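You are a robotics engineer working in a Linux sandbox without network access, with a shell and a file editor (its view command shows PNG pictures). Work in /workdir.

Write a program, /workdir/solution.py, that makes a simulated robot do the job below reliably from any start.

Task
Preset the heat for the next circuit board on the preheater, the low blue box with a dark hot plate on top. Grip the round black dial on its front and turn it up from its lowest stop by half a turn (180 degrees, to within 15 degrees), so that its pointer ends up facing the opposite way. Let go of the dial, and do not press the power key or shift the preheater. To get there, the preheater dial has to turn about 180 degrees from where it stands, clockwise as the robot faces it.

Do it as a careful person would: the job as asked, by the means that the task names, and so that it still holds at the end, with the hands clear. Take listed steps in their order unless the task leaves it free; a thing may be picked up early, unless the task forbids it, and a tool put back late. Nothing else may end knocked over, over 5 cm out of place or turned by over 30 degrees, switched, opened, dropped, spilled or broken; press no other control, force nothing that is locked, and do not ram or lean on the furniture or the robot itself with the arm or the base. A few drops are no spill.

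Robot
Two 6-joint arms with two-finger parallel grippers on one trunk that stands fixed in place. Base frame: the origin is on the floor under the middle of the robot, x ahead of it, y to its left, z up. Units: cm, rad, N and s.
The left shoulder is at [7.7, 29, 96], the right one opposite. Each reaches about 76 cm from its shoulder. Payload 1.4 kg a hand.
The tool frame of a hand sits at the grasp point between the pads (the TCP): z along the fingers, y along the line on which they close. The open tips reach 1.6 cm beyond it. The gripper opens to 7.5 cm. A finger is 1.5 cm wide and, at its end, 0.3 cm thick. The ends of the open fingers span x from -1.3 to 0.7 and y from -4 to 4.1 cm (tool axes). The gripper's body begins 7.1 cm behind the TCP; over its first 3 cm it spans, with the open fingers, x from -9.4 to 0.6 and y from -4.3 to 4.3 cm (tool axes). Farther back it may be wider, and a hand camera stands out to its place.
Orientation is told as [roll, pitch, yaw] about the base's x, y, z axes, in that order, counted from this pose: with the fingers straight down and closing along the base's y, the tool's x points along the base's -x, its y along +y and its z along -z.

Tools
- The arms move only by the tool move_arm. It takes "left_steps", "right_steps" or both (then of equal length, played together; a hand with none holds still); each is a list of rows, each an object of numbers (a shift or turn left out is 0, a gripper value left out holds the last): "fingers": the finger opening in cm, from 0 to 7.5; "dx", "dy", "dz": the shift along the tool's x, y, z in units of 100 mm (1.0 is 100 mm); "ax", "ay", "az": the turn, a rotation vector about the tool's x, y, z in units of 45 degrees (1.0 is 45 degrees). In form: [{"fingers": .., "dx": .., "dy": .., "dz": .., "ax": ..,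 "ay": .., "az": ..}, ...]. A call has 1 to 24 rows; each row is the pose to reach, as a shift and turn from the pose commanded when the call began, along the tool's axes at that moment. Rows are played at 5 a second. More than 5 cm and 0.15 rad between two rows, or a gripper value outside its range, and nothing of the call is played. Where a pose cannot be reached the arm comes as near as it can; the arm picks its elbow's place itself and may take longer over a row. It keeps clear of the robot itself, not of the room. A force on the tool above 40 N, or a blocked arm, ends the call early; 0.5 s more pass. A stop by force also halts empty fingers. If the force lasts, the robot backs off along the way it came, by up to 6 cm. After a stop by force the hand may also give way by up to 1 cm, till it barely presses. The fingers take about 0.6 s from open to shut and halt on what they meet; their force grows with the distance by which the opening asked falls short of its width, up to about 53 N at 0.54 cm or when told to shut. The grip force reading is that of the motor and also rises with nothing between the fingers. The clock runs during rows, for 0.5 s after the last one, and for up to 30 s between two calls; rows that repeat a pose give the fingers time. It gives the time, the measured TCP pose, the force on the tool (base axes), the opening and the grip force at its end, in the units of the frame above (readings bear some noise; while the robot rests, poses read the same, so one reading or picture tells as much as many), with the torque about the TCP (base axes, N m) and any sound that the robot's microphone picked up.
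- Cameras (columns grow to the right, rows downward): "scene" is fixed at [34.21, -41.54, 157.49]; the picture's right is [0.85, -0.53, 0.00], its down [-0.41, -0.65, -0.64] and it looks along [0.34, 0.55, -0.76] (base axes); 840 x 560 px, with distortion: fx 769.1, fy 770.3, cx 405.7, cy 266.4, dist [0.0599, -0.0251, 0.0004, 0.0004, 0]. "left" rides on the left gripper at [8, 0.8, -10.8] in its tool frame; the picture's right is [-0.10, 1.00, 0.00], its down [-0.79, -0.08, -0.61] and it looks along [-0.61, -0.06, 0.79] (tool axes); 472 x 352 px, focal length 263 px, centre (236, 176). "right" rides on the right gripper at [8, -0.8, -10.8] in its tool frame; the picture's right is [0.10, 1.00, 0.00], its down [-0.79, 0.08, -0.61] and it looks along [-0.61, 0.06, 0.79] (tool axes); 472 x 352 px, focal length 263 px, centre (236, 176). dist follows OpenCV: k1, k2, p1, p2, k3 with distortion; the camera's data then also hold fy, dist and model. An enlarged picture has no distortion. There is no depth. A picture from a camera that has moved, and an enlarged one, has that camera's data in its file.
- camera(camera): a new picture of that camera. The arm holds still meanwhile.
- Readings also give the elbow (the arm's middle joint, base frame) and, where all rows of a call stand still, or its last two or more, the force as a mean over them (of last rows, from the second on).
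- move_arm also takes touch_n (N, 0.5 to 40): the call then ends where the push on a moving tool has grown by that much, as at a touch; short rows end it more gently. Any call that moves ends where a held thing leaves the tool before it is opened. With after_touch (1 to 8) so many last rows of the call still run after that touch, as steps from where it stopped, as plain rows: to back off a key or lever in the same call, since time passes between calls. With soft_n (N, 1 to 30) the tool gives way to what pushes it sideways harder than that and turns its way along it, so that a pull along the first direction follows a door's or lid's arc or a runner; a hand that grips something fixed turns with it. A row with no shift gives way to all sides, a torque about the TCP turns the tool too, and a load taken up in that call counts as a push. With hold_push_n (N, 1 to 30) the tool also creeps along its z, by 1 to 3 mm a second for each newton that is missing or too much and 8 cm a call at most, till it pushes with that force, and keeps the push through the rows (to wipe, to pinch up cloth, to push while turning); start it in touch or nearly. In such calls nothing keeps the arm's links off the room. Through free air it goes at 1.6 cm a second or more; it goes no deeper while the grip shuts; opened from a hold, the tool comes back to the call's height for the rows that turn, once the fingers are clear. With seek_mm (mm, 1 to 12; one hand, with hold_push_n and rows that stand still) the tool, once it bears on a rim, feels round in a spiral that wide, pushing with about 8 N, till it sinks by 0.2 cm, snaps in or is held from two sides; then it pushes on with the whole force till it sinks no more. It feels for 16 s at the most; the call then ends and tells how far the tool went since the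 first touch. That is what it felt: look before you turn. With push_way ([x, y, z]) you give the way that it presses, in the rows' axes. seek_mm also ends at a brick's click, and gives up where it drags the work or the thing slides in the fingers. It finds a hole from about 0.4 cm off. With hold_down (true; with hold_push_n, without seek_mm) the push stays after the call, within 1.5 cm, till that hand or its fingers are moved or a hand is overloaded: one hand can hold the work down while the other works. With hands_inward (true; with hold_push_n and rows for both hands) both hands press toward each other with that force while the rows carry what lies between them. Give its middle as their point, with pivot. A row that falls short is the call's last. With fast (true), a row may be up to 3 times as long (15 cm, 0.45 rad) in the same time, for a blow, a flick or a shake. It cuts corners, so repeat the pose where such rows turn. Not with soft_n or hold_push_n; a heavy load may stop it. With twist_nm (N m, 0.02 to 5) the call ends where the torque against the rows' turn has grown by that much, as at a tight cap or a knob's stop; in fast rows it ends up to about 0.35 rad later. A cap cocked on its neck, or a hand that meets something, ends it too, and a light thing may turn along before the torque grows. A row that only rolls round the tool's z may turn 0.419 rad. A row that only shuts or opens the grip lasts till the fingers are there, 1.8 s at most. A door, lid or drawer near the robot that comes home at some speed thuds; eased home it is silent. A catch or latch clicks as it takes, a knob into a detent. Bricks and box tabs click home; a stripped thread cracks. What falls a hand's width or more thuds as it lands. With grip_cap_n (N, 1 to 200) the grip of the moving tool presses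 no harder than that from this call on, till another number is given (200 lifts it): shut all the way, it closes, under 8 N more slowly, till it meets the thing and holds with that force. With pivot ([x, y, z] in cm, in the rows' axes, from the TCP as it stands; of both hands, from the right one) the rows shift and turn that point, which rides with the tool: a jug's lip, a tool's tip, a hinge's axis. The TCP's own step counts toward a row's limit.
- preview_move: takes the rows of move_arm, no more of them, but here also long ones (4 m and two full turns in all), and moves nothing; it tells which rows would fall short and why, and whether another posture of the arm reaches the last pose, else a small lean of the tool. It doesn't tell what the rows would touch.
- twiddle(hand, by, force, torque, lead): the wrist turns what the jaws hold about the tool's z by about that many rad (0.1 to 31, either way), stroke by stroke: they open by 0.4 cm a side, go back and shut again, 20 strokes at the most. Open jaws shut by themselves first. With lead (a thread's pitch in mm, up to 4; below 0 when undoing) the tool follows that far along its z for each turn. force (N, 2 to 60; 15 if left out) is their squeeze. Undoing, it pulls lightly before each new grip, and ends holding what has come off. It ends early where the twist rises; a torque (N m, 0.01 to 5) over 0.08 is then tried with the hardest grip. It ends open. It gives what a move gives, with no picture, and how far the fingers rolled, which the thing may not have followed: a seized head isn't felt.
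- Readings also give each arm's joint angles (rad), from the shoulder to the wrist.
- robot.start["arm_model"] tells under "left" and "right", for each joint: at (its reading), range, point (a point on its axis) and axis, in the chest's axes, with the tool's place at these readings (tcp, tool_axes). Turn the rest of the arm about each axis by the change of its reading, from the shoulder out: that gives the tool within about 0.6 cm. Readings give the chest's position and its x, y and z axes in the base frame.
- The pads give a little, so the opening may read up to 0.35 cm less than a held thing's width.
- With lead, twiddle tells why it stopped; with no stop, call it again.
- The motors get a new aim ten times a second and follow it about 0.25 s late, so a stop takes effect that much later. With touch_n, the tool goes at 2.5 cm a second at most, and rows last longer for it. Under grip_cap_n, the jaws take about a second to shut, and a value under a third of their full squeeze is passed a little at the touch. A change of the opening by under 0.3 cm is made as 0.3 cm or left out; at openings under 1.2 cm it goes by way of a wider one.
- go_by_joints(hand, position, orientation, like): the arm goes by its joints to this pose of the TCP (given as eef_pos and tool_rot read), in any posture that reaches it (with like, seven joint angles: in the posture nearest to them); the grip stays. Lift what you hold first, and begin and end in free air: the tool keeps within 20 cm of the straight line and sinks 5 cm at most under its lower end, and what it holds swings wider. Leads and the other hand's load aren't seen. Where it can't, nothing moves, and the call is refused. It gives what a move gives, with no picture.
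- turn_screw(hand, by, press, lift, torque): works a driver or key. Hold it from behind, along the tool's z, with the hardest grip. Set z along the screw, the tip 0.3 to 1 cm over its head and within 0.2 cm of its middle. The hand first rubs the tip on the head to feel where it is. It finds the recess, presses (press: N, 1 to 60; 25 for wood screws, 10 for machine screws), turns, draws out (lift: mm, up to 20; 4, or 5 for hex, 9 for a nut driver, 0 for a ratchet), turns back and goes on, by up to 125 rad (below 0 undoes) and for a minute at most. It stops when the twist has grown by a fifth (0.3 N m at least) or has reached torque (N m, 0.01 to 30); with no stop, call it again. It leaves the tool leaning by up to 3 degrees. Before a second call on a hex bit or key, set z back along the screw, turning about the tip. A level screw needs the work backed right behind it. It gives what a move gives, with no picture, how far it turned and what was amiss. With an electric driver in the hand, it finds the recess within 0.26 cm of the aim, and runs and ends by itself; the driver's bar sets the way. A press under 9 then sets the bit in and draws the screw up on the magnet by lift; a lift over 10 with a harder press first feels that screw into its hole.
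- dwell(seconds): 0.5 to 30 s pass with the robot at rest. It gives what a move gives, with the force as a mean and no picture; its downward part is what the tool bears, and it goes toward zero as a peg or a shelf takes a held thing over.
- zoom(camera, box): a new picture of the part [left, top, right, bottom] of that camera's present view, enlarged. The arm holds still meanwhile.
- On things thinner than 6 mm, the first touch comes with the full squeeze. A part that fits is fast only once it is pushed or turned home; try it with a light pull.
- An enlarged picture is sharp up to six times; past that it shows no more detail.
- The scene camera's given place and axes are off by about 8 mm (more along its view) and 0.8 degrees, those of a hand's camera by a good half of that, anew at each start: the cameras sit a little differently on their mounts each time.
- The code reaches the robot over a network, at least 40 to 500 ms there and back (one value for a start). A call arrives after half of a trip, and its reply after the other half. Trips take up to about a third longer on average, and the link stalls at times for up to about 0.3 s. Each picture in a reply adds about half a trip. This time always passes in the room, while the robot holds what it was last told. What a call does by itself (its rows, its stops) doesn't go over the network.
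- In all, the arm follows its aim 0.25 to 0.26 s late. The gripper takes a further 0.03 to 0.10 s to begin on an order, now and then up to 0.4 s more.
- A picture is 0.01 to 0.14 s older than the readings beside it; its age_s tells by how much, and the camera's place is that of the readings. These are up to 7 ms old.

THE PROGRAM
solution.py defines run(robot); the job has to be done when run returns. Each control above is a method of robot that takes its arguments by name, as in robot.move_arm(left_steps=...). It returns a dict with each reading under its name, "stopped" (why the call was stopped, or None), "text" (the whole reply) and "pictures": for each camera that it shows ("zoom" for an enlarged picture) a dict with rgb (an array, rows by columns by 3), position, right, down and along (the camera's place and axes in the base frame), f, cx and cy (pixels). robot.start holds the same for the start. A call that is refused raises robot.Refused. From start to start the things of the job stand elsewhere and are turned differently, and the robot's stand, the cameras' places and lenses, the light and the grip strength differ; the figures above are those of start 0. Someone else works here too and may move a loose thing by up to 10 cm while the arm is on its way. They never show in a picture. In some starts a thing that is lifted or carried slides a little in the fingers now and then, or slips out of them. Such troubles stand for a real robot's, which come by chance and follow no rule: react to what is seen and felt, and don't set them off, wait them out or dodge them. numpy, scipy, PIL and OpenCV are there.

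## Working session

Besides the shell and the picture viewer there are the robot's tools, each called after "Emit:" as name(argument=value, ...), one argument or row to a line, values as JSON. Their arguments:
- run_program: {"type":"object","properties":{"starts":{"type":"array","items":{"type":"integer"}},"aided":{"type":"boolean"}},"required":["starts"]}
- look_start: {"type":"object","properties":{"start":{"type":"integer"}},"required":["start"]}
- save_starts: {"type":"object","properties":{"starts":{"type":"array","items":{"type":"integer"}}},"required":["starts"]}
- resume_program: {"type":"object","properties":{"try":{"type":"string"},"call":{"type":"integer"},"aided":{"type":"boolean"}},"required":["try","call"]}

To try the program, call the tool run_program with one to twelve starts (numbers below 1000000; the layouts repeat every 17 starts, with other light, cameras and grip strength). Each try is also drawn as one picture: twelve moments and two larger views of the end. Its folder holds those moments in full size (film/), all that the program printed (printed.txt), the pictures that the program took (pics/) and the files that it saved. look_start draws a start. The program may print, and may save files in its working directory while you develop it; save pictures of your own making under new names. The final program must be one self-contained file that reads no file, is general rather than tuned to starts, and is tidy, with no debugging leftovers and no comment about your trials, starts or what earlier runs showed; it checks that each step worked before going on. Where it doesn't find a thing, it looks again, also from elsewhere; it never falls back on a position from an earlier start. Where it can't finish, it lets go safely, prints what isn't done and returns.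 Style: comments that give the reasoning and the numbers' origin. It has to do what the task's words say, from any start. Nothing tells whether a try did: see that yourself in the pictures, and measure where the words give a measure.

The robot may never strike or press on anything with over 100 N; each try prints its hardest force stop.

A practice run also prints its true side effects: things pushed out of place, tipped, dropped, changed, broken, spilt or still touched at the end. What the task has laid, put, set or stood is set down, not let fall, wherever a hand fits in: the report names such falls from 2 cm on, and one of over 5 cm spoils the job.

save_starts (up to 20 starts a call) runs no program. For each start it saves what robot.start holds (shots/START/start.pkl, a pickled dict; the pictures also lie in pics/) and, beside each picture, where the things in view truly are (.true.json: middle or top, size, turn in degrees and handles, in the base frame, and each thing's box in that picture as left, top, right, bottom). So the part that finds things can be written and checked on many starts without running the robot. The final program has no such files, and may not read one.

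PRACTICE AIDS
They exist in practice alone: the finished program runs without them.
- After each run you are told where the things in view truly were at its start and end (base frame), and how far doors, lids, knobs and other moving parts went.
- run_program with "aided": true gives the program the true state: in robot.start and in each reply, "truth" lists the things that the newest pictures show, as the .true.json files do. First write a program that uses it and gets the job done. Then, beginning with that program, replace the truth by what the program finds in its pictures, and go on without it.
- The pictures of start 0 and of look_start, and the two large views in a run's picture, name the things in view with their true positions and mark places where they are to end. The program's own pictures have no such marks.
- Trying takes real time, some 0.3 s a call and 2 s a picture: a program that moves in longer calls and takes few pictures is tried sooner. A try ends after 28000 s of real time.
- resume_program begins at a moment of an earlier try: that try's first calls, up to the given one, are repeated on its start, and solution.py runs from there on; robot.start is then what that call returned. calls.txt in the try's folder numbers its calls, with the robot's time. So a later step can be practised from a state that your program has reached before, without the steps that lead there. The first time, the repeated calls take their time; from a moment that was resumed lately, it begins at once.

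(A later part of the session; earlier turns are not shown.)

Emit:
run_program(
  starts=[13],
  aided=true,
)

```text
start 13: the program ran to its end; ended at 2 s after 7 calls; force stops 0; side effects: none; picture: runs/002_start13/film.png
truly, at the start (base frame, cm): preheater dial middle [55.2, 2.9, 87.4], turned to 0.0 degrees (shut 0.0, open 240.0); board preheater middle [64.8, 5.8, 87.5], turned -101.0 degrees; preheater power key middle [55.3, -1.5, 87.6], slid to -0.0 (shut 0.0, open 0.2); pliers middle [48.2, -30.1, 85.8], turned -90.0 degrees
truly, at the end (base frame, cm): preheater dial middle [55.2, 2.9, 87.4], turned to 0.0 degrees (shut 0.0, open 240.0); board preheater middle [64.8, 5.8, 87.5], turned -101.0 degrees; preheater power key middle [55.3, -1.5, 87.6], slid to -0.0 (shut 0.0, open 0.2); pliers middle [48.2, -30.1, 85.8], turned -90.0 degrees
truly, parts that move: preheater dial turns from 0 (shut) to 240 (open) degrees: 0 at the start, 0 to 0 on the way, 0 at the end; preheater power key slides from 0 (shut) to 2 (open) mm: -0 at the start, -0 to -0 on the way, -0 at the end
03], 'right_wrist_force': [0.1, -0.6, -0.7], 'right_mean force': [0.22, 0.29, 0.42], 'right_torque': [-0.03, 0.03, 0.0], 'right_gripper_width': 7.5, 'right_grasp_force': 0.0, 'right_joint angles': [0.74, 0.241, 0.0, 1.435, 1.464, 1.564, 0.735], 'right_elbow': [12.11, -24.41, 121.61], "left joints allow a turn about the tool's z of": [2.618, -1.571], 'chest position': [0.0, -0.0, 96.0], 'chest axes': [[1.0, 0.0, 0.0], [0.0, 1.0, 0.0], [0.0, 0.0, 1.0]], 'truth': [{'name': 'preheater dial', 'centre': [55.2, 2.9, 87.4], 'handles': [[55.1, 3.0, 87.4]], 'moves': 'turns', 'axis': [0.98, -0.19, 0.0], 'pivot': [56.1, 2.8, 87.4], 'now': 0.0, 'shut_open':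 [0.0, 240.0]}, {'name': 'board preheater', 'centre': [64.8, 5.8, 87.5], 'size': [23.0, 16.0, 5.0], 'yaw': -101.0, 'tilt': 0, 'foot_top_z': [85.0, 90.0]}, {'name': 'preheater power key', 'centre': [55.3, -1.5, 87.6], 'handles': [[55.1, -1.5, 87.6]], 'moves': 'slides', 'axis': [0.98, -0.19, 0.0], 'now': -0.0, 'shut_open': [0.0, 0.2]}, {'name': 'pliers', 'centre': [48.2, -30.1, 85.8], 'size': [17.3, 4.0, 1.6], 'yaw': -90.0, 'tilt': 1, 'foot_top_z': [84.8, 86.7], 'handles': [[49.0, -26.1, 85.7]]}]} dict_keys([])
{'position': array([ 21.92,  15.73, 111.81]), 'right': array([ 0.101 ,  0.9948, -0.0016]), 'down': array([ 0.7778, -0.0779,  0.6237]), 'along': array([ 0.6204, -0.0642, -0.7816]), 'f': 526.7, 'cx': 236.0, 'cy': 176.0, 'age_s': 0.084, 'rgb': (352, 472, 3)}
{'stopped': None, 'text': 'left hand would fall short: row 1 (row 1: joint 4 at its end (1 is at the shoulder); short by 42.9 cm and 0.0 rad; no clear posture reaches the last pose from here)', 'left hand would fall short': 'row 1 (row 1: joint 4 at its end (1 is at the shoulder); short by 42.9 cm and 0.0 rad; no clear posture reaches the last pose from here)', 'truth': [{'name': 'preheater dial', 'centre': [55.2, 2.9, 87.4], 'handles': [[55.1, 3.0, 87.4]], 'moves': 'turns', 'axis': [0.98, -0.19, 0.0], 'pivot': [56.1, 2.8, 87.4], 'now': 0.0, 'shut_open': [0.0, 240.0]}, {'name': 'board preheater', 'centre': [64.8, 5.8, 87.5], 'size': [23.0, 16.0, 5.0], 'yaw': -101.0, 'tilt': 0, 'foot_top_z': [85.0, 90.0]}, {'name': 'preheater power key', 'centre': [55.3, -1.5, 87.6], 'handles': [[55.1, -1.5, 87.6]], 'moves': 'slides', 'axis': [0.98, -0.19, 0.0], 'now': -0.0, 'shut_open': [0.0, 0.2]}, {'name': 'pliers', 'centre': [48.2, -30.1, 85.8], 'size': [17.3, 4.0, 1.6], 'yaw': -90.0, 'tilt': 1, 'foot_top_z': [84.8, 86.7], 'handles':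 [[49.0, -26.1, 85.7]]}], 'pictures': {}}
```

```bash
cd /workdir; ls -R runs/002_start13; cut -c1-900 runs/002_start13/printed.txt | head -30; cat runs/002_start13/calls.txt
```

```text
runs/002_start13:
calls.txt
film
film.png
pics
printed.txt
solution.py

runs/002_start13/film:
00_0s.png
01_0s.png
02_0s.png
03_0s.png
04_0s.png
05_0s.png
06_2s.png
07_2s.png
08_2s.png
09_2s.png
10_2s.png
11_2s.png

runs/002_start13/pics:
000_left.json
000_left.png
000_right.json
000_right.png
000_scene.json
000_scene.png
001_zoom.json
001_zoom.png
002_zoom.json
002_zoom.png
003_zoom.json
003_zoom.png
004_zoom.json
004_zoom.png
006_zoom.json
006_zoom.png
dict_keys(['stopped', 'text', 't', 'left_eef_pos', 'left_tool_rot', 'left_wrist_force', 'left_torque', 'left_gripper_width', 'left_grasp_force', 'left_joint angles', 'left_elbow', 'right_eef_pos', 'right_tool_rot', 'right_wrist_force', 'right_torque', 'right_gripper_width', 'right_grasp_force', 'right_joint angles', 'right_elbow', 'chest position', 'chest axes', 'truth', 'pictures', 'arm_model'])
[{'name': 'preheater dial', 'centre': [55.2, 2.9, 87.4], 'handles': [[55.1, 3.0, 87.4]], 'moves': 'turns', 'axis': [0.98, -0.19, 0.0], 'pivot': [56.1, 2.8, 87.4], 'now': 0.0, 'shut_open': [0.0, 240.0]}, {'name': 'board preheater', 'centre': [64.8, 5.8, 87.5], 'size': [23.0, 16.0, 5.0], 'yaw': -101.0, 'tilt': 0, 'foot_top_z': [85.0, 90.0]}, {'name': 'preheater power key', 'centre': [55.3, -1.5, 87.6], 'handles': [[55.1, -1.5, 87.6]], 'moves': 'slides', 'axis': [0.98, -0.19, 0.0], 'now': -0.0, 'shut_open': [0.0, 0.2]}, {'name': 'pliers', 'centre': [48.2, -30.1, 85.8], 'size': [17.3, 4.0, 1.6], 'yaw': -90.0, 'tilt': 1, 'foot_top_z': [84.8, 86.7], 'handles': [[49.0, -26.1, 85.7]]}]
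{'stopped': None, 'text': '1.67 times; it has an f, cx and cy of its own', '1.67 times; it has an f, cx and cy of its own': '', 'truth': [{'name': 'preheater dial', 'centre': [55.2, 2.9, 87.4], 'handles': [[55.1, 3.0, 87.4]], 'moves': 'turns', 'axis': [0.98, -0.19, 0.0], 'pivot': [56.1, 2.8, 87.4], 'now': 0.0, 'shut_open': [0.0, 240.0]}, {'name': 'board preheater', 'centre': [64.8, 5.8, 87.5], 'size': [23.0, 16.0, 5.0], 'yaw': -101.0, 'tilt': 0, 'foot_top_z': [85.0, 90.0]}, {'name': 'preheater power key', 'centre': [55.3, -1.5, 87.6], 'handles': [[55.1, -1.5, 87.6]], 'moves': 'slides', 'axis': [0.98, -0.19, 0.0], 'now': -0.0, 'shut_open': [0.0, 0.2]}, {'name': 'pliers', 'centre': [48.2, -30.1, 85.8], 'size': [17.3, 4.0, 1.6], 'yaw': -90.0, 'tilt': 1, 'foot_top_z': [84.8, 86.7], 'handles': [[49.0, -26.1, 85.7]]}]}
{'position': array([ 30.14,  70.77, 138.62]), 'right': array([-0.9864, -0.1645,  0.    ]), 'down': array([-0.0823,  0.4933, -0.8659]), 'along': array([ 0.1425, -0.8541, -0.5001]), 'f': 1282.6, 'cx': 231.1, 'cy': 342.2, 'age_s': 0.085, 'rgb': (564, 840, 3)}
{'stopped': None, 'text': '3.54 times; it has an f, cx and cy of its own', '3.54 times; it has an f, cx and cy of its own': '', 'truth': [{'name': 'preheater dial', 'centre': [55.2, 2.9, 87.4], 'handles': [[55.1, 3.0, 87.4]], 'moves': 'turns', 'axis': [0.98, -0.19, 0.0], 'pivot': [56.1, 2.8, 87.4], 'now': 0.0, 'shut_open': [0.0, 240.0]}, {'name': 'board preheater', 'centre': [64.8, 5.8, 87.5], 'size': [23.0, 16.0, 5.0], 'yaw': -101.0, 'tilt': 0, 'foot_top_z': [85.0, 90.0]}, {'name': 'preheater power key', 'centre': [55.3, -1.5, 87.6], 'handles': [[55.1, -1.5, 87.6]], 'moves': 'slides', 'axis': [0.98, -0.19, 0.0], 'now': -0.0, 'shut_open': [0.0, 0.2]}, {'name': 'pliers', 'centre': [48.2, -30.1, 85.8], 'size': [17.3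, 4.0, 1.6], 'yaw': -90.0, 'tilt': 1, 'foot_top_z': [84.8, 86.7], 'handles': [[49.0, -26.1, 85.7]]}]}
{'position': array([ 30.14,  70.77, 138.62]), 'right': array([-0.9864, -0.1645,  0.    ]), 'down': array([-0.0823,  0.4933, -0.8659]), 'along': array([ 0.1425, -0.8541, -0.5001]), 'f': 2718.8, 'cx': 119.2, 'cy': 195.5, 'age_s': 0.113, 'rgb': (564, 840, 3)}
{'stopped': None, 'text': "t: 2.2\nleft_eef_pos: [30.06, 14.86, 101.14]\nleft_tool_rot: [-0.004, -0.016, -0.004]\nleft_wrist_force: [-0.1, -0.6, -0.1]\nleft_mean force: [-0.11, 0.0, -0.05]\nleft_torque: [-0.02, -0.05, 0.0]\nleft_gripper_width: 2.97\nleft_grasp_force: 0.1\nleft_joint angles: [0.492, 0.185, 0.0, 1.496, 1.445, 1.574, 0.487]\nleft_elbow: [12.11, 26.81, 121.88]\nright_eef_pos: [26.15, -7.5, 101.04]\nright_tool_rot: [0.005, 0.004, 0.003]\nright_wrist_force: [0.1, -0.6, -0.7]\nright_mean force: [0.22, 0.29, 0.42]\nright_torque: [-0.03, 0.03, 0.0]\nright_gripper_width: 7.5\nright_grasp_force: 0.0\nright_joint angles: [0.74, 0.241, 0.0, 1.435, 1.464, 1.564, 0.735]\nright_elbow: [12.11, -24.41, 121.61]\nleft joints allow a turn about the tool's z of: [2.618, -1.571]\nchest position: [0.0, -0.0, 96.0]\nchest axes: [[1.0, 0.0, 0.0], [0.0, 1.0, 0.0], [0.0, 0.0, 1.0]]", 't': 2.2, 'lef
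{'position': array([ 21.92,  15.73, 111.81]), 'right': array([ 0.101 ,  0.9948, -0.0016]), 'down': array([ 0.7778, -0.0779,  0.6237]), 'along': array([ 0.6204, -0.0642, -0.7816]), 'f': 526.7, 'cx': 236.0, 'cy': 176.0, 'age_s': 0.084, 'rgb': (352, 472, 3)}
{'stopped': None, 'text': 'left hand would fall short: row 1 (row 1: joint 4 at its end (1 is at the shoulder); short by 42.9 cm and 0.0 rad; no clear posture reaches the last pose from here)', 'left hand would fall short': 'row 1 (row 1: joint 4 at its end (1 is at the shoulder); short by 42.9 cm and 0.0 rad; no clear posture reaches the last pose from here)', 'truth': [{'name': 'preheater dial', 'centre': [55.2, 2.9, 87.4], 'handles': [[55.1, 3.0, 87.4]], 'moves': 'turns', 'axis': [0.98, -0.19, 0.0], 'pivot': [56.1, 2.8, 87.4], 'now': 0.0, 'shut_open': [0.0, 240.0]}, {'name': 'board preheater', 'centre': [64.8, 5.8, 87.5], 'size': [23.0, 16.0, 5.0], 'yaw': -101.0, 'tilt': 0, 'foot_top_z': [85.0, 90.0]}, {'name': 'preheater power key', 'centre': [55.3, -1.5, 87.6], 'handles': [[55.1, -1.5, 87.6]], 'moves': 'slides', 'axis': [0.98, -0.19, 0.0], 'now': -0.0, 'shut_open': [0.0, 0.2]}, {'na
1 0.1 s zoom
2 0.2 s zoom
3 0.4 s zoom
4 0.6 s zoom
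5 2.2 s move_arm
6 2.3 s zoom
7 2.4 s preview_move
```

```bash
cd /workdir/runs/002_start13/pics; python3 -c "
import cv2,numpy as np
a=[cv2.imread(f'00{i}_zoom.png') for i in (1,2,3,4)]
print([x.shape for x in a])
a=[cv2.resize(x,(840,564)) for x in a]
cv2.imwrite('/tmp/a.png',np.vstack([np.hstack(a[:2]),np.hstack(a[2:])]))"
```

```text
[(564, 840, 3), (564, 840, 3), (564, 840, 3), (564, 840, 3)]
```

View /tmp/a.png

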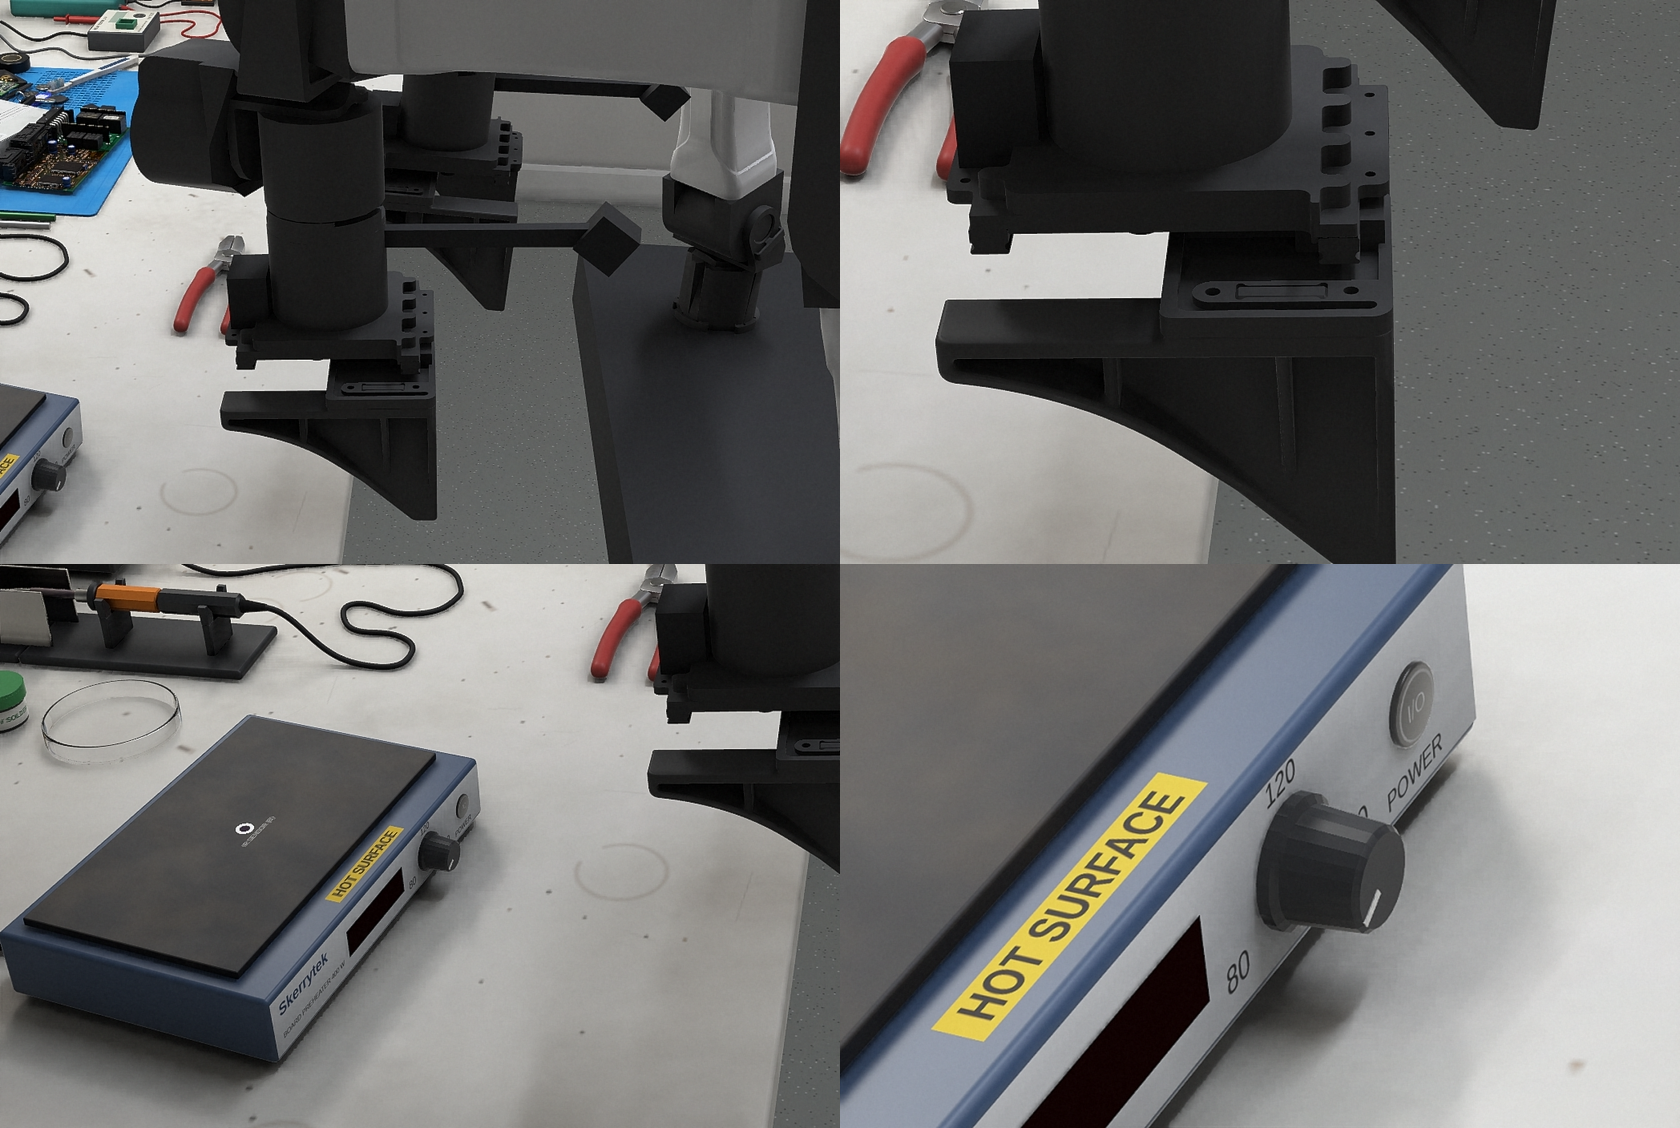

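```bash
mkdir -p /workdir/dev; cd /workdir/dev; cat > util.py <<'EOF'
import json,pickle,numpy as np,cv2
from scipy.spatial.transform import Rotation as Rot
def loadpic(path):
    c=json.load(open(path+'.json'))
    c={k:(np.array(v) if isinstance(v,list) else v) for k,v in c.items()}
    c['rgb']=cv2.imread(path+'.png')[...,::-1].copy()
    return c
def Rc(p): return np.array([p['right'],p['down'],p['along']]).T
def proj(p,P):
    d=(np.asarray(P,float)-p['position'])@Rc(p)
    x=d[...,0]/d[...,2];y=d[...,1]/d[...,2]
    if 'dist' in p:
        k1,k2,p1,p2,k3=p['dist'];r2=x*x+y*y;k=1+k1*r2+k2*r2*r2+k3*r2**3
        x,y=x*k+2*p1*x*y+p2*(r2+2*x*x),y*k+p1*(r2+2*y*y)+2*p2*x*y
    return np.stack([p['cx']+p['f']*x,p['cy']+p.get('fy',p['f'])*y],-1)
def ray(p,uv):
    uv=np.asarray(uv,float)
    return np.stack([(uv[...,0]-p['cx'])/p['f'],(uv[...,1]-p['cy'])/p['f'],np.ones(uv.shape[:-1])],-1)@Rc(p).T
def onplane(p,uv,P0,n):
    r=ray(p,uv);t=((np.array(P0)-p['position'])@n)/(r@n)
    return p['position']+r*t[...,None]
def start(s): return pickle.load(open(f'/workdir/shots/{s}/start.pkl','rb'))
def truth(s):
    T={}
    for c in ['scene','left','right']:
        for t in json.load(open(f'/workdir/shots/{s}/pics/000_{c}.true.json'))['things']: T[t['name']]=t
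    return T
EOF
python3 -c "
from util import *
np.set_printoptions(precision=2,suppress=True)
p=loadpic('../runs/002_start13/pics/001_zoom')
tcp=np.array([30.05,14.85,101.14])
for y,pts in ((4.0,[(417,519),(436,519),(390,492),(360,466),(330,448),(300,436)]),(6.0,[(222,421),(221,405),(260,425),(436,403)]),(0.8,[(606,201),(642,238),(607,277),(572,240),(385,225),(385,246)]),(4.3,[(235,349),(238,367),(420,349),(420,367)]),(0,[(265,215),(386,215),(262,115),(385,115),(135,60),(133,170),(240,190),(228,260)])):
    P=onplane(p,pts,tcp+[0,y,0],np.array([0,1,0.]))-tcp
    print(y,P*[-1,1,-1])
# dial in box frame
for s in range(17):
    T=truth(s);b=T['board preheater'];d=T['preheater dial'];k=T.get('preheater power key')
    R=Rot.from_euler('z',b['yaw'],degrees=True).as_matrix()
    f=lambda P:(np.array(P)-b['centre'])@R
    print(s,f(d['centre']),f(d['pivot']),f(d['handles'][0]),k and f(k['centre']))
"

```

```text
4.0 [[ 0.67  4.    2.23]
 [ 1.6   4.    2.11]
 [-0.77  4.    0.73]
 [-2.32  4.   -0.66]
 [-3.84  4.   -1.56]
 [-5.33  4.   -2.1 ]]
6.0 [[-8.86  6.   -3.9 ]
 [-8.9   6.   -4.8 ]
 [-7.04  6.   -3.88]
 [ 1.02  6.   -5.96]]
0.8 [[  7.79   0.8  -14.15]
 [  9.62   0.8  -12.46]
 [  8.37   0.8  -10.37]
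 [  6.56   0.8  -12.12]
 [ -1.99   0.8  -12.23]
 [ -1.92   0.8  -11.15]]
4.3 [[-8.52  4.3  -6.9 ]
 [-8.37  4.3  -5.92]
 [ 0.1   4.3  -7.73]
 [ 0.17  4.3  -6.77]]
0 [[ -7.77   0.   -11.95]
 [ -2.     0.   -12.38]
 [ -7.98   0.   -16.97]
 [ -2.34   0.   -17.31]
 [-13.89   0.   -19.26]
 [-14.2    0.   -13.83]
 [ -8.99   0.   -13.16]
 [ -9.57   0.    -9.4 ]]
0 [ 4.62 -8.84 -0.1 ] [ 4.57 -7.98 -0.1 ] [ 4.56 -9.03 -0.1 ] [ 8.96 -7.97  0.1 ]
1 [ 4.55 -8.82 -0.1 ] [ 4.54 -8.02 -0.1 ] [ 4.56 -9.02 -0.1 ] [ 8.94 -7.95  0.1 ]
2 [ 4.61 -8.89 -0.1 ] [ 4.6  -8.03 -0.1 ] [ 4.58 -9.03 -0.1 ] None
3 [ 4.55 -8.85 -0.1 ] [ 4.59 -7.99 -0.1 ] [ 4.52 -8.99 -0.1 ] None
4 [ 4.63 -8.85 -0.1 ] [ 4.59 -7.99 -0.1 ] [ 4.57 -8.93 -0.1 ] None
5 [ 4.53 -8.89 -0.1 ] [ 4.56 -7.94 -0.1 ] [ 4.59 -9.01 -0.1 ] [ 9.02 -7.97  0.1 ]
6 [ 4.68 -8.82 -0.1 ] [ 4.64 -7.99 -0.1 ] [ 4.62 -8.94 -0.1 ] [ 9.01 -7.91  0.1 ]
7 [ 4.58 -8.85 -0.1 ] [ 4.65 -7.93 -0.1 ] [ 4.59 -8.95 -0.1 ] [ 8.99 -7.93  0.1 ]
8 [ 4.63 -8.92 -0.1 ] [ 4.62 -8.07 -0.1 ] [ 4.59 -9.01 -0.1 ] [ 8.99 -8.06  0.1 ]
9 [ 4.64 -8.83 -0.1 ] [ 4.57 -8.03 -0.1 ] [ 4.58 -9.05 -0.1 ] [ 8.96 -8.01  0.1 ]
10 [ 4.67 -8.81 -0.1 ] [ 4.66 -7.96 -0.1 ] [ 4.65 -9.03 -0.1 ] [ 9.03 -7.89  0.1 ]
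11 [ 4.66 -8.83 -0.1 ] [ 4.67 -7.93 -0.1 ] [ 4.65 -8.93 -0.1 ] [ 9.01 -7.86  0.1 ]
12 [ 4.56 -8.92 -0.1 ] [ 4.49 -8.06 -0.1 ] [ 4.5  -9.01 -0.1 ] [ 8.93 -8.05  0.1 ]
13 [ 4.68 -8.87 -0.1 ] [ 4.6  -7.97 -0.1 ] [ 4.6  -8.99 -0.1 ] [ 8.98 -7.93  0.1 ]
14 [ 4.61 -8.79 -0.1 ] [ 4.62 -7.93 -0.1 ] [ 4.64 -8.93 -0.1 ] [ 9.06 -7.94  0.1 ]
15 [ 4.56 -8.88 -0.1 ] [ 4.59 -7.99 -0.1 ] [ 4.61 -9.02 -0.1 ] [ 9.02 -7.97  0.1 ]
16 [ 4.51 -8.85 -0.1 ] [ 4.56 -8.03 -0.1 ] [ 4.54 -9.05 -0.1 ] [ 8.92 -7.97  0.1 ]
```

Emit:
save_starts(
  starts=[17,18,19,20,21,22,23,24,25,26,27,28,29,30,31,32,33,36,38,46],
)

```text
shots/17: start.pkl, pics/000_scene.true.json, pics/000_right.true.json, pics/000_left.true.json
shots/18: start.pkl, pics/000_scene.true.json, pics/000_right.true.json, pics/000_left.true.json
shots/19: start.pkl, pics/000_scene.true.json, pics/000_right.true.json, pics/000_left.true.json
shots/20: start.pkl, pics/000_scene.true.json, pics/000_right.true.json, pics/000_left.true.json
shots/21: start.pkl, pics/000_scene.true.json, pics/000_right.true.json, pics/000_left.true.json
shots/22: start.pkl, pics/000_scene.true.json, pics/000_right.true.json, pics/000_left.true.json
shots/23: start.pkl, pics/000_scene.true.json, pics/000_right.true.json, pics/000_left.true.json
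shots/24: start.pkl, pics/000_scene.true.json, pics/000_right.true.json, pics/000_left.true.json
shots/25: start.pkl, pics/000_scene.true.json, pics/000_right.true.json, pics/000_left.true.json
shots/26: start.pkl, pics/000_scene.true.json, pics/000_right.true.json, pics/000_left.true.json
shots/27: start.pkl, pics/000_scene.true.json, pics/000_right.true.json, pics/000_left.true.json
shots/28: start.pkl, pics/000_scene.true.json, pics/000_right.true.json, pics/000_left.true.json
shots/29: start.pkl, pics/000_scene.true.json, pics/000_right.true.json, pics/000_left.true.json
shots/30: start.pkl, pics/000_scene.true.json, pics/000_right.true.json, pics/000_left.true.json
shots/31: start.pkl, pics/000_scene.true.json, pics/000_right.true.json, pics/000_left.true.json
shots/32: start.pkl, pics/000_scene.true.json, pics/000_right.true.json, pics/000_left.true.json
shots/33: start.pkl, pics/000_scene.true.json, pics/000_right.true.json, pics/000_left.true.json
shots/36: start.pkl, pics/000_scene.true.json, pics/000_right.true.json, pics/000_left.true.json
shots/38: start.pkl, pics/000_scene.true.json, pics/000_right.true.json, pics/000_left.true.json
shots/46: start.pkl, pics/000_scene.true.json, pics/000_right.true.json, pics/000_left.true.json
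```

```bash
cd /workdir/dev; python3 -c "
from util import *
np.set_printoptions(precision=2,suppress=True)
for s in [2,19,36,3,20,4,21,38,12,29,46,11,28]:
    T=truth(s);d=start(s);p=d['pictures']['scene']
    print(s,T['board preheater']['centre'],T['board preheater']['yaw'],p['position'],p['along'],p['f'],d['left_eef_pos'],d['right_eef_pos'])
d=start(2);p=d['pictures']['scene']
print(onplane(p,[(258,392),(480,205),(700,5),(0,160)],[0,0,85],np.array([0,0,1.])))
d=start(3);p=d['pictures']['scene']
print(onplane(p,[(172,175),(205,540),(390,135)],[0,0,85],np.array([0,0,1.])))
d=start(11);p=d['pictures']['scene']
print(onplane(p,[(628,265),(0,145),(602,555)],[0,0,85],np.array([0,0,1.])))
d=start(12);p=d['pictures']['scene']
print(onplane(p,[(316,410),(640,110),(0,175)],[0,0,85],np.array([0,0,1.])))
print(start(4)['arm_model'])
"

```

```text
2 [82.8, -6.4, 87.5] -126.0 [ 24.88  37.36 163.95] [ 0.4  -0.44 -0.81] 769.1 [31.73, 9.98, 101.14] [25.88, -8.4, 101.04]
19 [82.8, -6.4, 87.5] -126.0 [ 18.7  65.6 186.8] [ 0.31 -0.57 -0.76] 769.1 [25.7, 9.41, 101.04] [25.82, -9.03, 101.05]
36 [82.8, -6.4, 87.5] -126.0 [ 12.93  49.61 141.29] [ 0.53 -0.66 -0.53] 769.1 [25.88, 8.3, 101.08] [29.83, -14.74, 101.02]
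3 [65.8, 13.1, 87.5] -33.0 [ 44.44 -43.88 162.91] [ 0.14  0.57 -0.81] 769.1 [27.22, 44.82, 100.79] [28.32, -17.56, 101.03]
20 [65.8, 13.1, 87.5] -33.0 [  4.16 -35.84 195.92] [ 0.34  0.41 -0.85] 769.1 [27.23, 44.82, 100.88] [30.3, -13.78, 101.04]
4 [57.5, 5.3, 87.5] -147.0 [-33.64  70.36 144.22] [ 0.66 -0.59 -0.45] 769.1 [39.92, 30.1, 88.58] [39.7, -30.2, 88.46]
21 [57.5, 5.3, 87.5] -147.0 [-27.7   73.61 149.18] [ 0.61 -0.61 -0.51] 769.1 [39.9, 30.08, 88.58] [39.69, -30.21, 88.45]
38 [57.5, 5.3, 87.5] -147.0 [  3.38   3.07 149.65] [ 0.62  0.24 -0.75] 425.0 [39.9, 29.73, 88.61] [39.72, -29.99, 88.45]
12 [53.9, 12.0, 87.5] -149.0 [-16.7   73.36 166.07] [ 0.49 -0.6  -0.64] 769.1 [39.74, 30.29, 88.52] [39.74, -30.3, 88.43]
29 [53.9, 12.0, 87.5] -149.0 [ 25.25 -44.63 165.06] [ 0.15  0.55 -0.82] 567.1 [39.71, 30.1, 88.54] [39.7, -30.29, 88.46]
46 [53.9, 12.0, 87.5] -149.0 [-17.98  22.1  147.93] [ 0.75 -0.27 -0.61] 769.1 [39.76, 30.29, 88.55] [39.76, -30.28, 88.43]
11 [67.5, 4.1, 87.5] -173.0 [109.11  21.01 155.91] [-0.66 -0.17 -0.73] 769.1 [31.54, 23.81, 101.02] [39.76, -30.29, 88.44]
28 [67.5, 4.0, 87.5] -173.0 [114.78 -12.53 161.49] [-0.61  0.28 -0.74] 769.1 [28.97, 26.61, 100.97] [30.37, -38.87, 100.8]
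[[ 64.2   19.17  85.  ]
 [ 63.23 -19.51  85.  ]
 [ 63.86 -79.09  85.  ]
 [118.62  19.74  85.  ]]
[[ 30.99  34.18  85.  ]
 [ 30.71 -16.56  85.  ]
 [ 61.83  34.43  85.  ]]
[[ 38.34  31.39  85.  ]
 [ 37.24 -59.48  85.  ]
 [ 76.48  31.38  85.  ]]
[[ 35.49  28.79  85.  ]
 [ 39.76 -76.48  85.  ]
 [123.48  25.88  85.  ]]
{'left': {'at': [-0.00436, 0.4653, 0.0, 1.62473, 1.04249, 1.56591, -0.00454], 'range': [[-2.58309, 3.01942], [-1.53589, 2.05949], [0.0, 0.0], [0.03491, 3.05433], [-1.53589, 1.53589], [0.03491, 3.10669], [-2.05949, 2.05949]], 'point': [[6.0, 30.0, -4.09], [8.0, 30.01, 0.0], [8.0, 30.01, 0.0], [19.85, 30.06, 23.59], [44.09, 30.16, 16.64], [48.11, 30.18, 9.28], [44.19, 30.15, 5.71]], 'axis': [[0.0, 0.0, -1.0], [-0.0044, 1.0, 0.0], [0.0, 0.0, 0.0], [-0.0044, 1.0, 0.0], [-0.0044, 1.0, 0.0], [1.0, 0.0044, 0.009], [-0.009, 0.0049, 0.9999]], 'slides': [False, False, False, False, False, False, False], 'tcp': [39.91, 30.09, -7.42], 'tool_axes': [[-1.0, 0.0001, -0.009], [0.0001, 1.0, -0.0049], [0.009, -0.0049, -0.9999]]}, 'right': {'at': [-0.00471, 0.46705, 0.0, 1.62909, 1.04493, 1.57184, -0.00576], 'range': [[-2.58309, 3.01942], [-1.53589, 2.05949], [0.0, 0.0], [0.03491, 3.05433], [-1.53589, 1.53589], [0.03491, 3.10669], [-2.05949, 2.05949]], 'point': [[6.0, -30.0, -4.09], [8.0, -30.01, 0.0], [8.0, -30.01, 0.0], [19.88, -30.06, 23.57], [44.09, -30.17, 16.48], [48.04, -30.19, 9.08], [44.1, -30.18, 5.55]], 'axis': [[0.0, 0.0, 1.0], [0.0046, 1.0, 0.0], [0.0, 0.0, 0.0], [0.0046, 1.0, 0.0], [0.0046, 1.0, 0.0], [-1.0, 0.0046, -0.0006], [0.0006, -0.0011, -1.0]], 'slides': [False, False, False, False, False, False, False], 'tcp': [39.7, -30.2, -7.55], 'tool_axes': [[-1.0, -0.0011, -0.0006], [-0.0011, 1.0, -0.0011], [0.0006, -0.0011, -1.0]]}}
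```

```bash
cd /workdir/dev; cat > kin.py <<'EOF'
from util import *
def rotv(v): return Rot.from_rotvec(v).as_matrix()
class Arm:
    def __init__(s,st,hand):
        m=st['arm_model'][hand];k=[0,1,3,4,5,6]
        C=np.array(st['chest axes']).T;o=np.array(st['chest position'])
        s.at=np.array(m['at'])[k];s.lim=np.array(m['range'])[k]
        s.pt=np.array(m['point'])[k]@C.T+o;s.ax=np.array(m['axis'])[k]@C.T
        s.ax/=np.linalg.norm(s.ax,axis=1)[:,None]
        s.p0=C@m['tcp']+o;s.R0=Rot.from_matrix(C@np.array(m['tool_axes']).T).as_matrix()
        s.K=np.array([[[0,-a[2],a[1]],[a[2],0,-a[0]],[-a[1],a[0],0]] for a in s.ax]);s.K2=s.K@s.K
    def fk(s,q):
        R=np.eye(3);t=np.zeros(3);P=[];A=[]
        for i in range(6):
            P.append(R@s.pt[i]+t);A.append(R@s.ax[i])
            d=q[i]-s.at[i];Ri=np.eye(3)+np.sin(d)*s.K[i]+(1-np.cos(d))*s.K2[i]
            t=t+R@(s.pt[i]-Ri@s.pt[i]);R=R@Ri
        return R@s.p0+t,R@s.R0,np.array(P),np.array(A)
    def ik(s,p,R,q=None,margin=0.03,it=60):
        q=s.at.copy() if q is None else q.copy()
        for _ in range(it):
            pp,RR,P,A=s.fk(q)
            e=np.r_[p-pp,20*Rot.from_matrix(R@RR.T).as_rotvec()]
            if np.linalg.norm(e)<0.02: return q,True
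            J=np.vstack([np.cross(A,pp-P).T,20*A.T])
            dq=J.T@np.linalg.solve(J@J.T+0.5*np.eye(6),e)
            dq*=min(1,0.35/np.abs(dq).max())
            q=np.clip(q+dq,s.lim[:,0]+margin,s.lim[:,1]-margin)
        return q,False
def grasp(b,alpha,phi,flip=False,out=1.9,up=0.7):
    Rb=Rot.from_euler('z',b['yaw'],degrees=True).as_matrix()
    a=Rb[:,1];side=Rb[:,0];u=Rb[:,2]
    piv=np.array(b['centre'])+Rb@[4.6,-8,-0.1]
    al,ph=np.radians([alpha,phi])
    r=np.cos(ph)*u+np.sin(ph)*side
    z=np.cos(al)*a-np.sin(al)*r;x=(np.sin(al)*a+np.cos(al)*r)*(1 if flip else -1)
    return piv-out*a+up*r,np.array([x,np.cross(z,x),z]).T
if __name__=='__main__':
    np.set_printoptions(precision=2,suppress=True)
    for s in range(17):
        st=start(s);b=truth(s)['board preheater']
        for hand in ('left','right'):
            A=Arm(st,hand);line=f'{s:2d} {hand:5s}'
            for alpha in (50,45,40,30):
                ok=[]
                for phi in range(-60,61,10):
                    p,R=grasp(b,alpha,phi)
                    q,g=A.ik(p,R)
                    ok.append('#' if g else '.')
                line+=f'  a{alpha} '+''.join(ok)
            for alpha in (90,60):
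                ok=[]
                for phi in range(-60,61,10):
                    p,R=grasp(b,alpha,phi,True,1.3,0.5)
                    g=False
                    for j6 in (-1.9,1.9):
                        q0=A.at.copy();q0[5]=j6
                        g|=A.ik(p,R,q0)[1]
                    ok.append('#' if g else '.')
                line+=f'  F{alpha} '+''.join(ok)
            print(line)
EOF
time python3 kin.py
```

```text
 0 left   a50 #######......  a45 ########.....  a40 ########.....  a30 ##########...  F90 .............  F60 #............
 0 right  a50 .....########  a45 ..###########  a40 #############  a30 #############  F90 .............  F60 .............
 1 left   a50 ########.....  a45 ##########...  a40 ###########..  a30 #############  F90 .............  F60 .............
 1 right  a50 .....########  a45 ....#########  a40 ...##########  a30 #############  F90 .............  F60 .............
 2 left   a50 .............  a45 .............  a40 .............  a30 .............  F90 .............  F60 .............
 2 right  a50 ..........###  a45 ..........###  a40 ..........###  a30 ..........###  F90 ...........##  F60 ..........###
 3 left   a50 ####.........  a45 ###..........  a40 ###..........  a30 ###..........  F90 ####.........  F60 ###..........
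 3 right  a50 ####.........  a45 #####........  a40 ######.......  a30 #########....  F90 .............  F60 .............
 4 left   a50 .############  a45 #############  a40 #############  a30 #############  F90 .............  F60 .............
 4 right  a50 ...........##  a45 .............  a40 .............  a30 .............  F90 .........####  F60 ..........###
 5 left   a50 ....#########  a45 ....#########  a40 ...##########  a30 ...##########  F90 .....########  F60 ...##########
 5 right  a50 .............  a45 .............  a40 .............  a30 .............  F90 .............  F60 .............
 6 left   a50 #############  a45 #############  a40 #############  a30 #############  F90 .............  F60 .............
 6 right  a50 ......#######  a45 .....########  a40 .....########  a30 ....#########  F90 .............  F60 ..........###
 7 left   a50 #########....  a45 ##########...  a40 ############.  a30 #############  F90 .............  F60 .............
 7 right  a50 ..###########  a45 .############  a40 #############  a30 #############  F90 .............  F60 ............#
 8 left   a50 .....########  a45 ....#########  a40 ....#########  a30 ...##########  F90 ...........##  F60 ....#########
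 8 right  a50 .............  a45 .............  a40 .............  a30 .............  F90 .............  F60 .............
 9 left   a50 ############.  a45 #############  a40 #############  a30 #############  F90 .............  F60 .............
 9 right  a50 .....########  a45 ....#########  a40 ....#########  a30 ..###########  F90 .............  F60 ............#
10 left   a50 #############  a45 #############  a40 #############  a30 #############  F90 .............  F60 .............
10 right  a50 ........#####  a45 .......######  a40 .......######  a30 ......#######  F90 ............#  F60 ........#####
11 left   a50 .......######  a45 .......######  a40 .......######  a30 ......#######  F90 ........#####  F60 .......######
11 right  a50 .............  a45 .............  a40 .............  a30 .............  F90 .............  F60 .............
12 left   a50 .############  a45 .############  a40 #############  a30 #############  F90 .............  F60 .#..........#
12 right  a50 .............  a45 .............  a40 .............  a30 .............  F90 ..........###  F60 ............#
13 left   a50 #############  a45 #############  a40 #############  a30 #############  F90 .............  F60 .............
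13 right  a50 ......#######  a45 ......#######  a40 .....########  a30 ...##########  F90 .............  F60 ...........##
14 left   a50 .############  a45 .############  a40 #############  a30 #############  F90 .............  F60 .............
14 right  a50 ...........##  a45 ...........##  a40 .............  a30 .............  F90 ..........###  F60 ...........##
15 left   a50 #####........  a45 ######.......  a40 ######.......  a30 #######......  F90 ##...........  F60 ######.......
15 right  a50 #############  a45 #############  a40 #############  a30 #############  F90 .............  F60 .............
16 left   a50 #############  a45 #############  a40 #############  a30 #############  F90 .............  F60 .............
16 right  a50 .....########  a45 .....########  a40 ....#########  a30 ..###########  F90 .............  F60 ...........##
real	0m23.211s
user	0m23.337s
sys	0m0.056s
```

```bash
cd /workdir; cat > dev/base.py <<'EOF'
import numpy as np, pickle, cv2
from scipy.spatial.transform import Rotation as Rot
np.set_printoptions(precision=2,suppress=True,linewidth=200)
R0=np.diag([-1.,1,-1])
def pose(r,h): return np.array(r[h+'_eef_pos']),Rot.from_euler('xyz',r[h+'_tool_rot']).as_matrix()@R0
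def rpy(R): return [float(v) for v in Rot.from_matrix(R@R0).as_euler('xyz')]
def rv(R): return Rot.from_matrix(R).as_rotvec()
def rm(v): return Rot.from_rotvec(v).as_matrix()
def grasp(b,alpha,phi,flip=False,out=1.9,up=0.7):
    Rb=Rot.from_euler('z',b['yaw'],degrees=True).as_matrix()
    a=Rb[:,1];side=Rb[:,0];u=Rb[:,2]
    piv=np.array(b['centre'])+Rb@[4.6,-8,-0.1]
    al,ph=np.radians([alpha,phi])
    r=np.cos(ph)*u+np.sin(ph)*side
    z=np.cos(al)*a-np.sin(al)*r;x=(np.sin(al)*a+np.cos(al)*r)*(1 if flip else -1)
    return piv-out*a+up*r,np.array([x,np.cross(z,x),z]).T
class H:
    def __init__(s,robot,h):
        s.robot=robot;s.h=h;s.r=robot.start;s.p,s.R=pose(s.r,h)
    def rows(s,poses,fingers=None,**kw):
        rows=[]
        for p,R in poses:
            d=s.R.T@(p-s.p)/10;a=rv(s.R.T@R)/(np.pi/4)
            row=dict(zip(('dx','dy','dz','ax','ay','az'),map(float,np.r_[d,a])))
            if fingers is not None: row['fingers']=fingers
            rows.append(row)
        s.r=s.robot.move_arm(**{s.h+'_steps':rows},**kw)
        s.p,s.R=poses[-1]
        return s.r
    def to(s,p,R,fingers=None,step=2.5,hold=1,**kw):
        w=rv(s.R.T@R);n=int(max(1,np.ceil(np.linalg.norm(p-s.p)/step),np.ceil(np.linalg.norm(w)/0.1)))
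        P=[(s.p+(p-s.p)*t,s.R@rm(w*t)) for t in np.arange(1,n+1)/n]+[(p,R)]*hold
        for i in range(0,len(P),24): s.rows(P[i:i+24],fingers,**kw)
        s.show()
    def show(s,tag=''):
        p,R=pose(s.r,s.h)
        print(tag,'t',s.r['t'],'cmd',s.p,'err',p-s.p,np.degrees(rv(R@s.R.T)),'F',s.r[s.h+'_wrist_force'],'T',s.r[s.h+'_torque'],'w',s.r[s.h+'_gripper_width'],s.r[s.h+'_grasp_force'],'q',s.r[s.h+'_joint angles'],s.r['stopped'])
def things(r): return {t['name']:t for t in r['truth']}
EOF
cat dev/base.py > solution.py; cat >> solution.py <<'EOF'
def run(robot):
    s=robot.start;T=things(s);b=T['board preheater']
    p=s['pictures']['scene']
    def px(P):
        d=np.array(P)-p['position'];z=d@p['along']
        return np.array([p['cx']+p['f']*(d@p['right'])/z,p['cy']+p['f']*(d@p['down'])/z])
    u,v=px(b['centre'])
    robot.zoom(camera='scene',box=[int(u-150),max(0,int(v-100)),int(u+150),max(0,int(v-100))+200])
    h='left';A=H(robot,h)
    A.to(*grasp(b,45,0,out=12,up=12),fingers=7.5)
    robot.camera(camera=h)
    A.to(*grasp(b,45,0,out=12,up=4),fingers=7.5)
    robot.camera(camera=h)
    robot.zoom(camera=h,box=[118,88,354,264])
    A.to(*grasp(b,45,0,out=5,up=3),fingers=7.5)
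    robot.camera(camera=h)
    robot.zoom(camera=h,box=[118,88,354,264])
    A.to(*grasp(b,45,0,out=4,up=1.5),fingers=3.0)
    robot.camera(camera=h)
    robot.zoom(camera=h,box=[177,132,295,220])
    robot.camera(camera='scene')
    u,v=px(T['preheater dial']['centre'])
    robot.zoom(camera='scene',box=[int(u-60),int(v-110),int(u+150),int(v+30)])
    p0,R=grasp(b,45,0,out=5,up=3)
    A.to(p0,R)
    for ax in range(3):
        for d in (0.2,0.4,0.6,0.8,1.0,0.8,0.6,0.4,0.2,0):
            A.to(p0+np.eye(3)[ax]*d*(-1 if ax==0 else 1),R)
    for ph in (10,20,30,40,30,20,10,0,-10,-20,-30,-40):
        A.to(*grasp(b,45,ph,out=5,up=3))
        if ph in (40,-40):robot.camera(camera=h)
EOF
```

```text
(no output)
```

Emit:
run_program(
  starts=[13],
  aided=true,
)

```text
start 13: the program ran to its end; ended at 53 s after 59 calls; force stops 0; side effects: none; picture: runs/004_start13/film.png
truly, at the start (base frame, cm): preheater dial middle [55.2, 2.9, 87.4], turned to 0.0 degrees (shut 0.0, open 240.0); board preheater middle [64.8, 5.8, 87.5], turned -101.0 degrees; preheater power key middle [55.3, -1.5, 87.6], slid to -0.0 (shut 0.0, open 0.2); pliers middle [48.2, -30.1, 85.8], turned -90.0 degrees
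truly, at the end (base frame, cm): preheater dial middle [55.2, 2.9, 87.4], turned to 0.0 degrees (shut 0.0, open 240.0); board preheater middle [64.8, 5.8, 87.5], turned -101.0 degrees; preheater power key middle [55.3, -1.5, 87.6], slid to -0.0 (shut 0.0, open 0.2); preheater cord middle [77.5, 20.4, 87.4]; glass dish middle [82.0, -10.5, 85.7], turned -90.0 degrees; pliers middle [48.2, -30.1, 85.8], turned -90.0 degrees; preheater plug middle [84.0, 29.7, 90.1], turned -90.0 degrees; solder mask lid middle [90.2, -10.5, 87.7], turned -90.0 degrees; solder mask pot middle [90.2, -10.5, 86.3], turned -90.0 degrees; soldering iron middle [85.1, -21.5, 89.1], turned -90.0 degrees; iron cord middle [72.6, -30.4, 85.6]; iron stand middle [86.7, -21.5, 87.6], turned -90.0 degrees
truly, parts that move: preheater dial turns from 0 (shut) to 240 (open) degrees: 0 at the start, 0 to 0 on the way, 0 at the end; preheater power key slides from 0 (shut) to 2 (open) mm: -0 at the start, -0 to -0 on the way, -0 at the end
 F [1.0, 0.1, 1.9] T [0.05, 0.07, -0.06] w 2.97 0.0 q [0.586, 0.518, 0.0, 1.599, 0.278, 1.843, 0.284] None
 t 39.5 cmd [51.16  3.77 90.4 ] err [0.19 0.04 0.68] [-0.23 -0.34 -0.16] F [-0.2, 1.0, 2.0] T [0.07, 0.06, -0.08] w 2.97 0.0 q [0.586, 0.518, 0.0, 1.599, 0.271, 1.843, 0.284] None
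 t 40.7 cmd [51.06  3.25 90.35] err [-0.04 -0.    0.32] [-0.69 -0.15 -0.01] F [2.2, -1.5, 0.7] T [0.06, 0.03, -0.02] w 2.97 0.0 q [0.651, 0.574, 0.0, 1.525, 0.34, 2.002, 0.232] None
 t 41.9 cmd [50.97  2.76 90.22] err [0.05 0.14 0.3 ] [-2.29  0.2   0.25] F [-4.5, 4.3, -0.8] T [-0.08, 0.02, 0.0] w 2.97 0.1 q [0.698, 0.637, 0.0, 1.443, 0.407, 2.136, 0.188] None
 t 42.7 cmd [50.87  2.29 90.  ] err [0.15 0.6  0.52] [-12.11   2.08   0.23] F [-4.8, 3.9, -1.3] T [-0.09, -0.03, -0.02] w 2.97 0.1 q [0.698, 0.637, 0.0, 1.443, 0.407, 2.136, 0.188] None
 t 43.5 cmd [50.79  1.87 89.7 ] err [0.23 1.02 0.82] [-21.93   3.97   0.21] F [-4.2, 3.3, -1.1] T [-0.1, -0.04, -0.01] w 2.97 0.0 q [0.698, 0.637, 0.0, 1.443, 0.407, 2.136, 0.187] None
 t 44.8 cmd [50.87  2.29 90.  ] err [ 0.15  1.   -0.21] [-19.95   4.79  -0.12] F [6.9, -6.5, 0.2] T [0.15, 0.03, 0.05] w 2.97 0.1 q [0.648, 0.592, 0.0, 1.524, 0.342, 1.993, 0.23] None
 t 46.0 cmd [50.97  2.76 90.22] err [ 0.16  1.1  -0.42] [-19.92   4.68  -0.08] F [6.1, -5.4, -0.7] T [0.1, 0.09, -0.03] w 2.97 0.1 q [0.585, 0.538, 0.0, 1.614, 0.255, 1.833, 0.29] None
 t 47.2 cmd [51.06  3.25 90.35] err [ 0.21  1.05 -0.59] [-20.06   4.57   0.16] F [4.9, -2.9, -0.1] T [0.09, 0.05, -0.01] w 2.97 0.0 q [0.52, 0.496, 0.0, 1.703, 0.157, 1.674, 0.361] None
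 t 48.4 cmd [51.16  3.77 90.4 ] err [ 0.2   1.09 -0.79] [-20.16   4.62  -0.05] F [4.4, -2.3, -0.7] T [0.06, 0.0, -0.02] w 2.97 0.0 q [0.45, 0.473, 0.0, 1.785, 0.049, 1.504, 0.436] None
 t 49.6 cmd [51.26  4.28 90.35] err [ 0.2   0.99 -0.77] [-20.33   4.4    0.05] F [3.3, -2.4, -0.3] T [0.03, 0.02, 0.01] w 2.97 0.1 q [0.384, 0.468, 0.0, 1.862, -0.08, 1.347, 0.527] None
 t 50.8 cmd [51.36  4.77 90.22] err [0.41 0.81 0.15] [-20.86   2.99  -0.24] F [0.7, -0.4, 1.6] T [0.09, -0.02, 0.02] w 2.97 0.1 q [0.325, 0.471, 0.0, 1.927, -0.234, 1.196, 0.635] None
 t 52.0 cmd [51.45  5.24 90.  ] err [ 0.3   0.8  -0.21] [-20.77   3.33   0.09] F [0.8, -1.3, 3.0] T [0.1, 0.02, 0.0] w 2.97 0.0 q [0.272, 0.518, 0.0, 1.99, -0.414, 1.061, 0.768] None
 t 53.2 cmd [51.53  5.66 89.7 ] err [ 0.33  0.68 -0.28] [-20.73   3.23   0.11] F [-0.5, -0.1, 2.3] T [0.05, 0.01, 0.04] w 2.97 0.1 q [0.229, 0.592, 0.0, 2.033, -0.628, 0.942, 0.929] None
```

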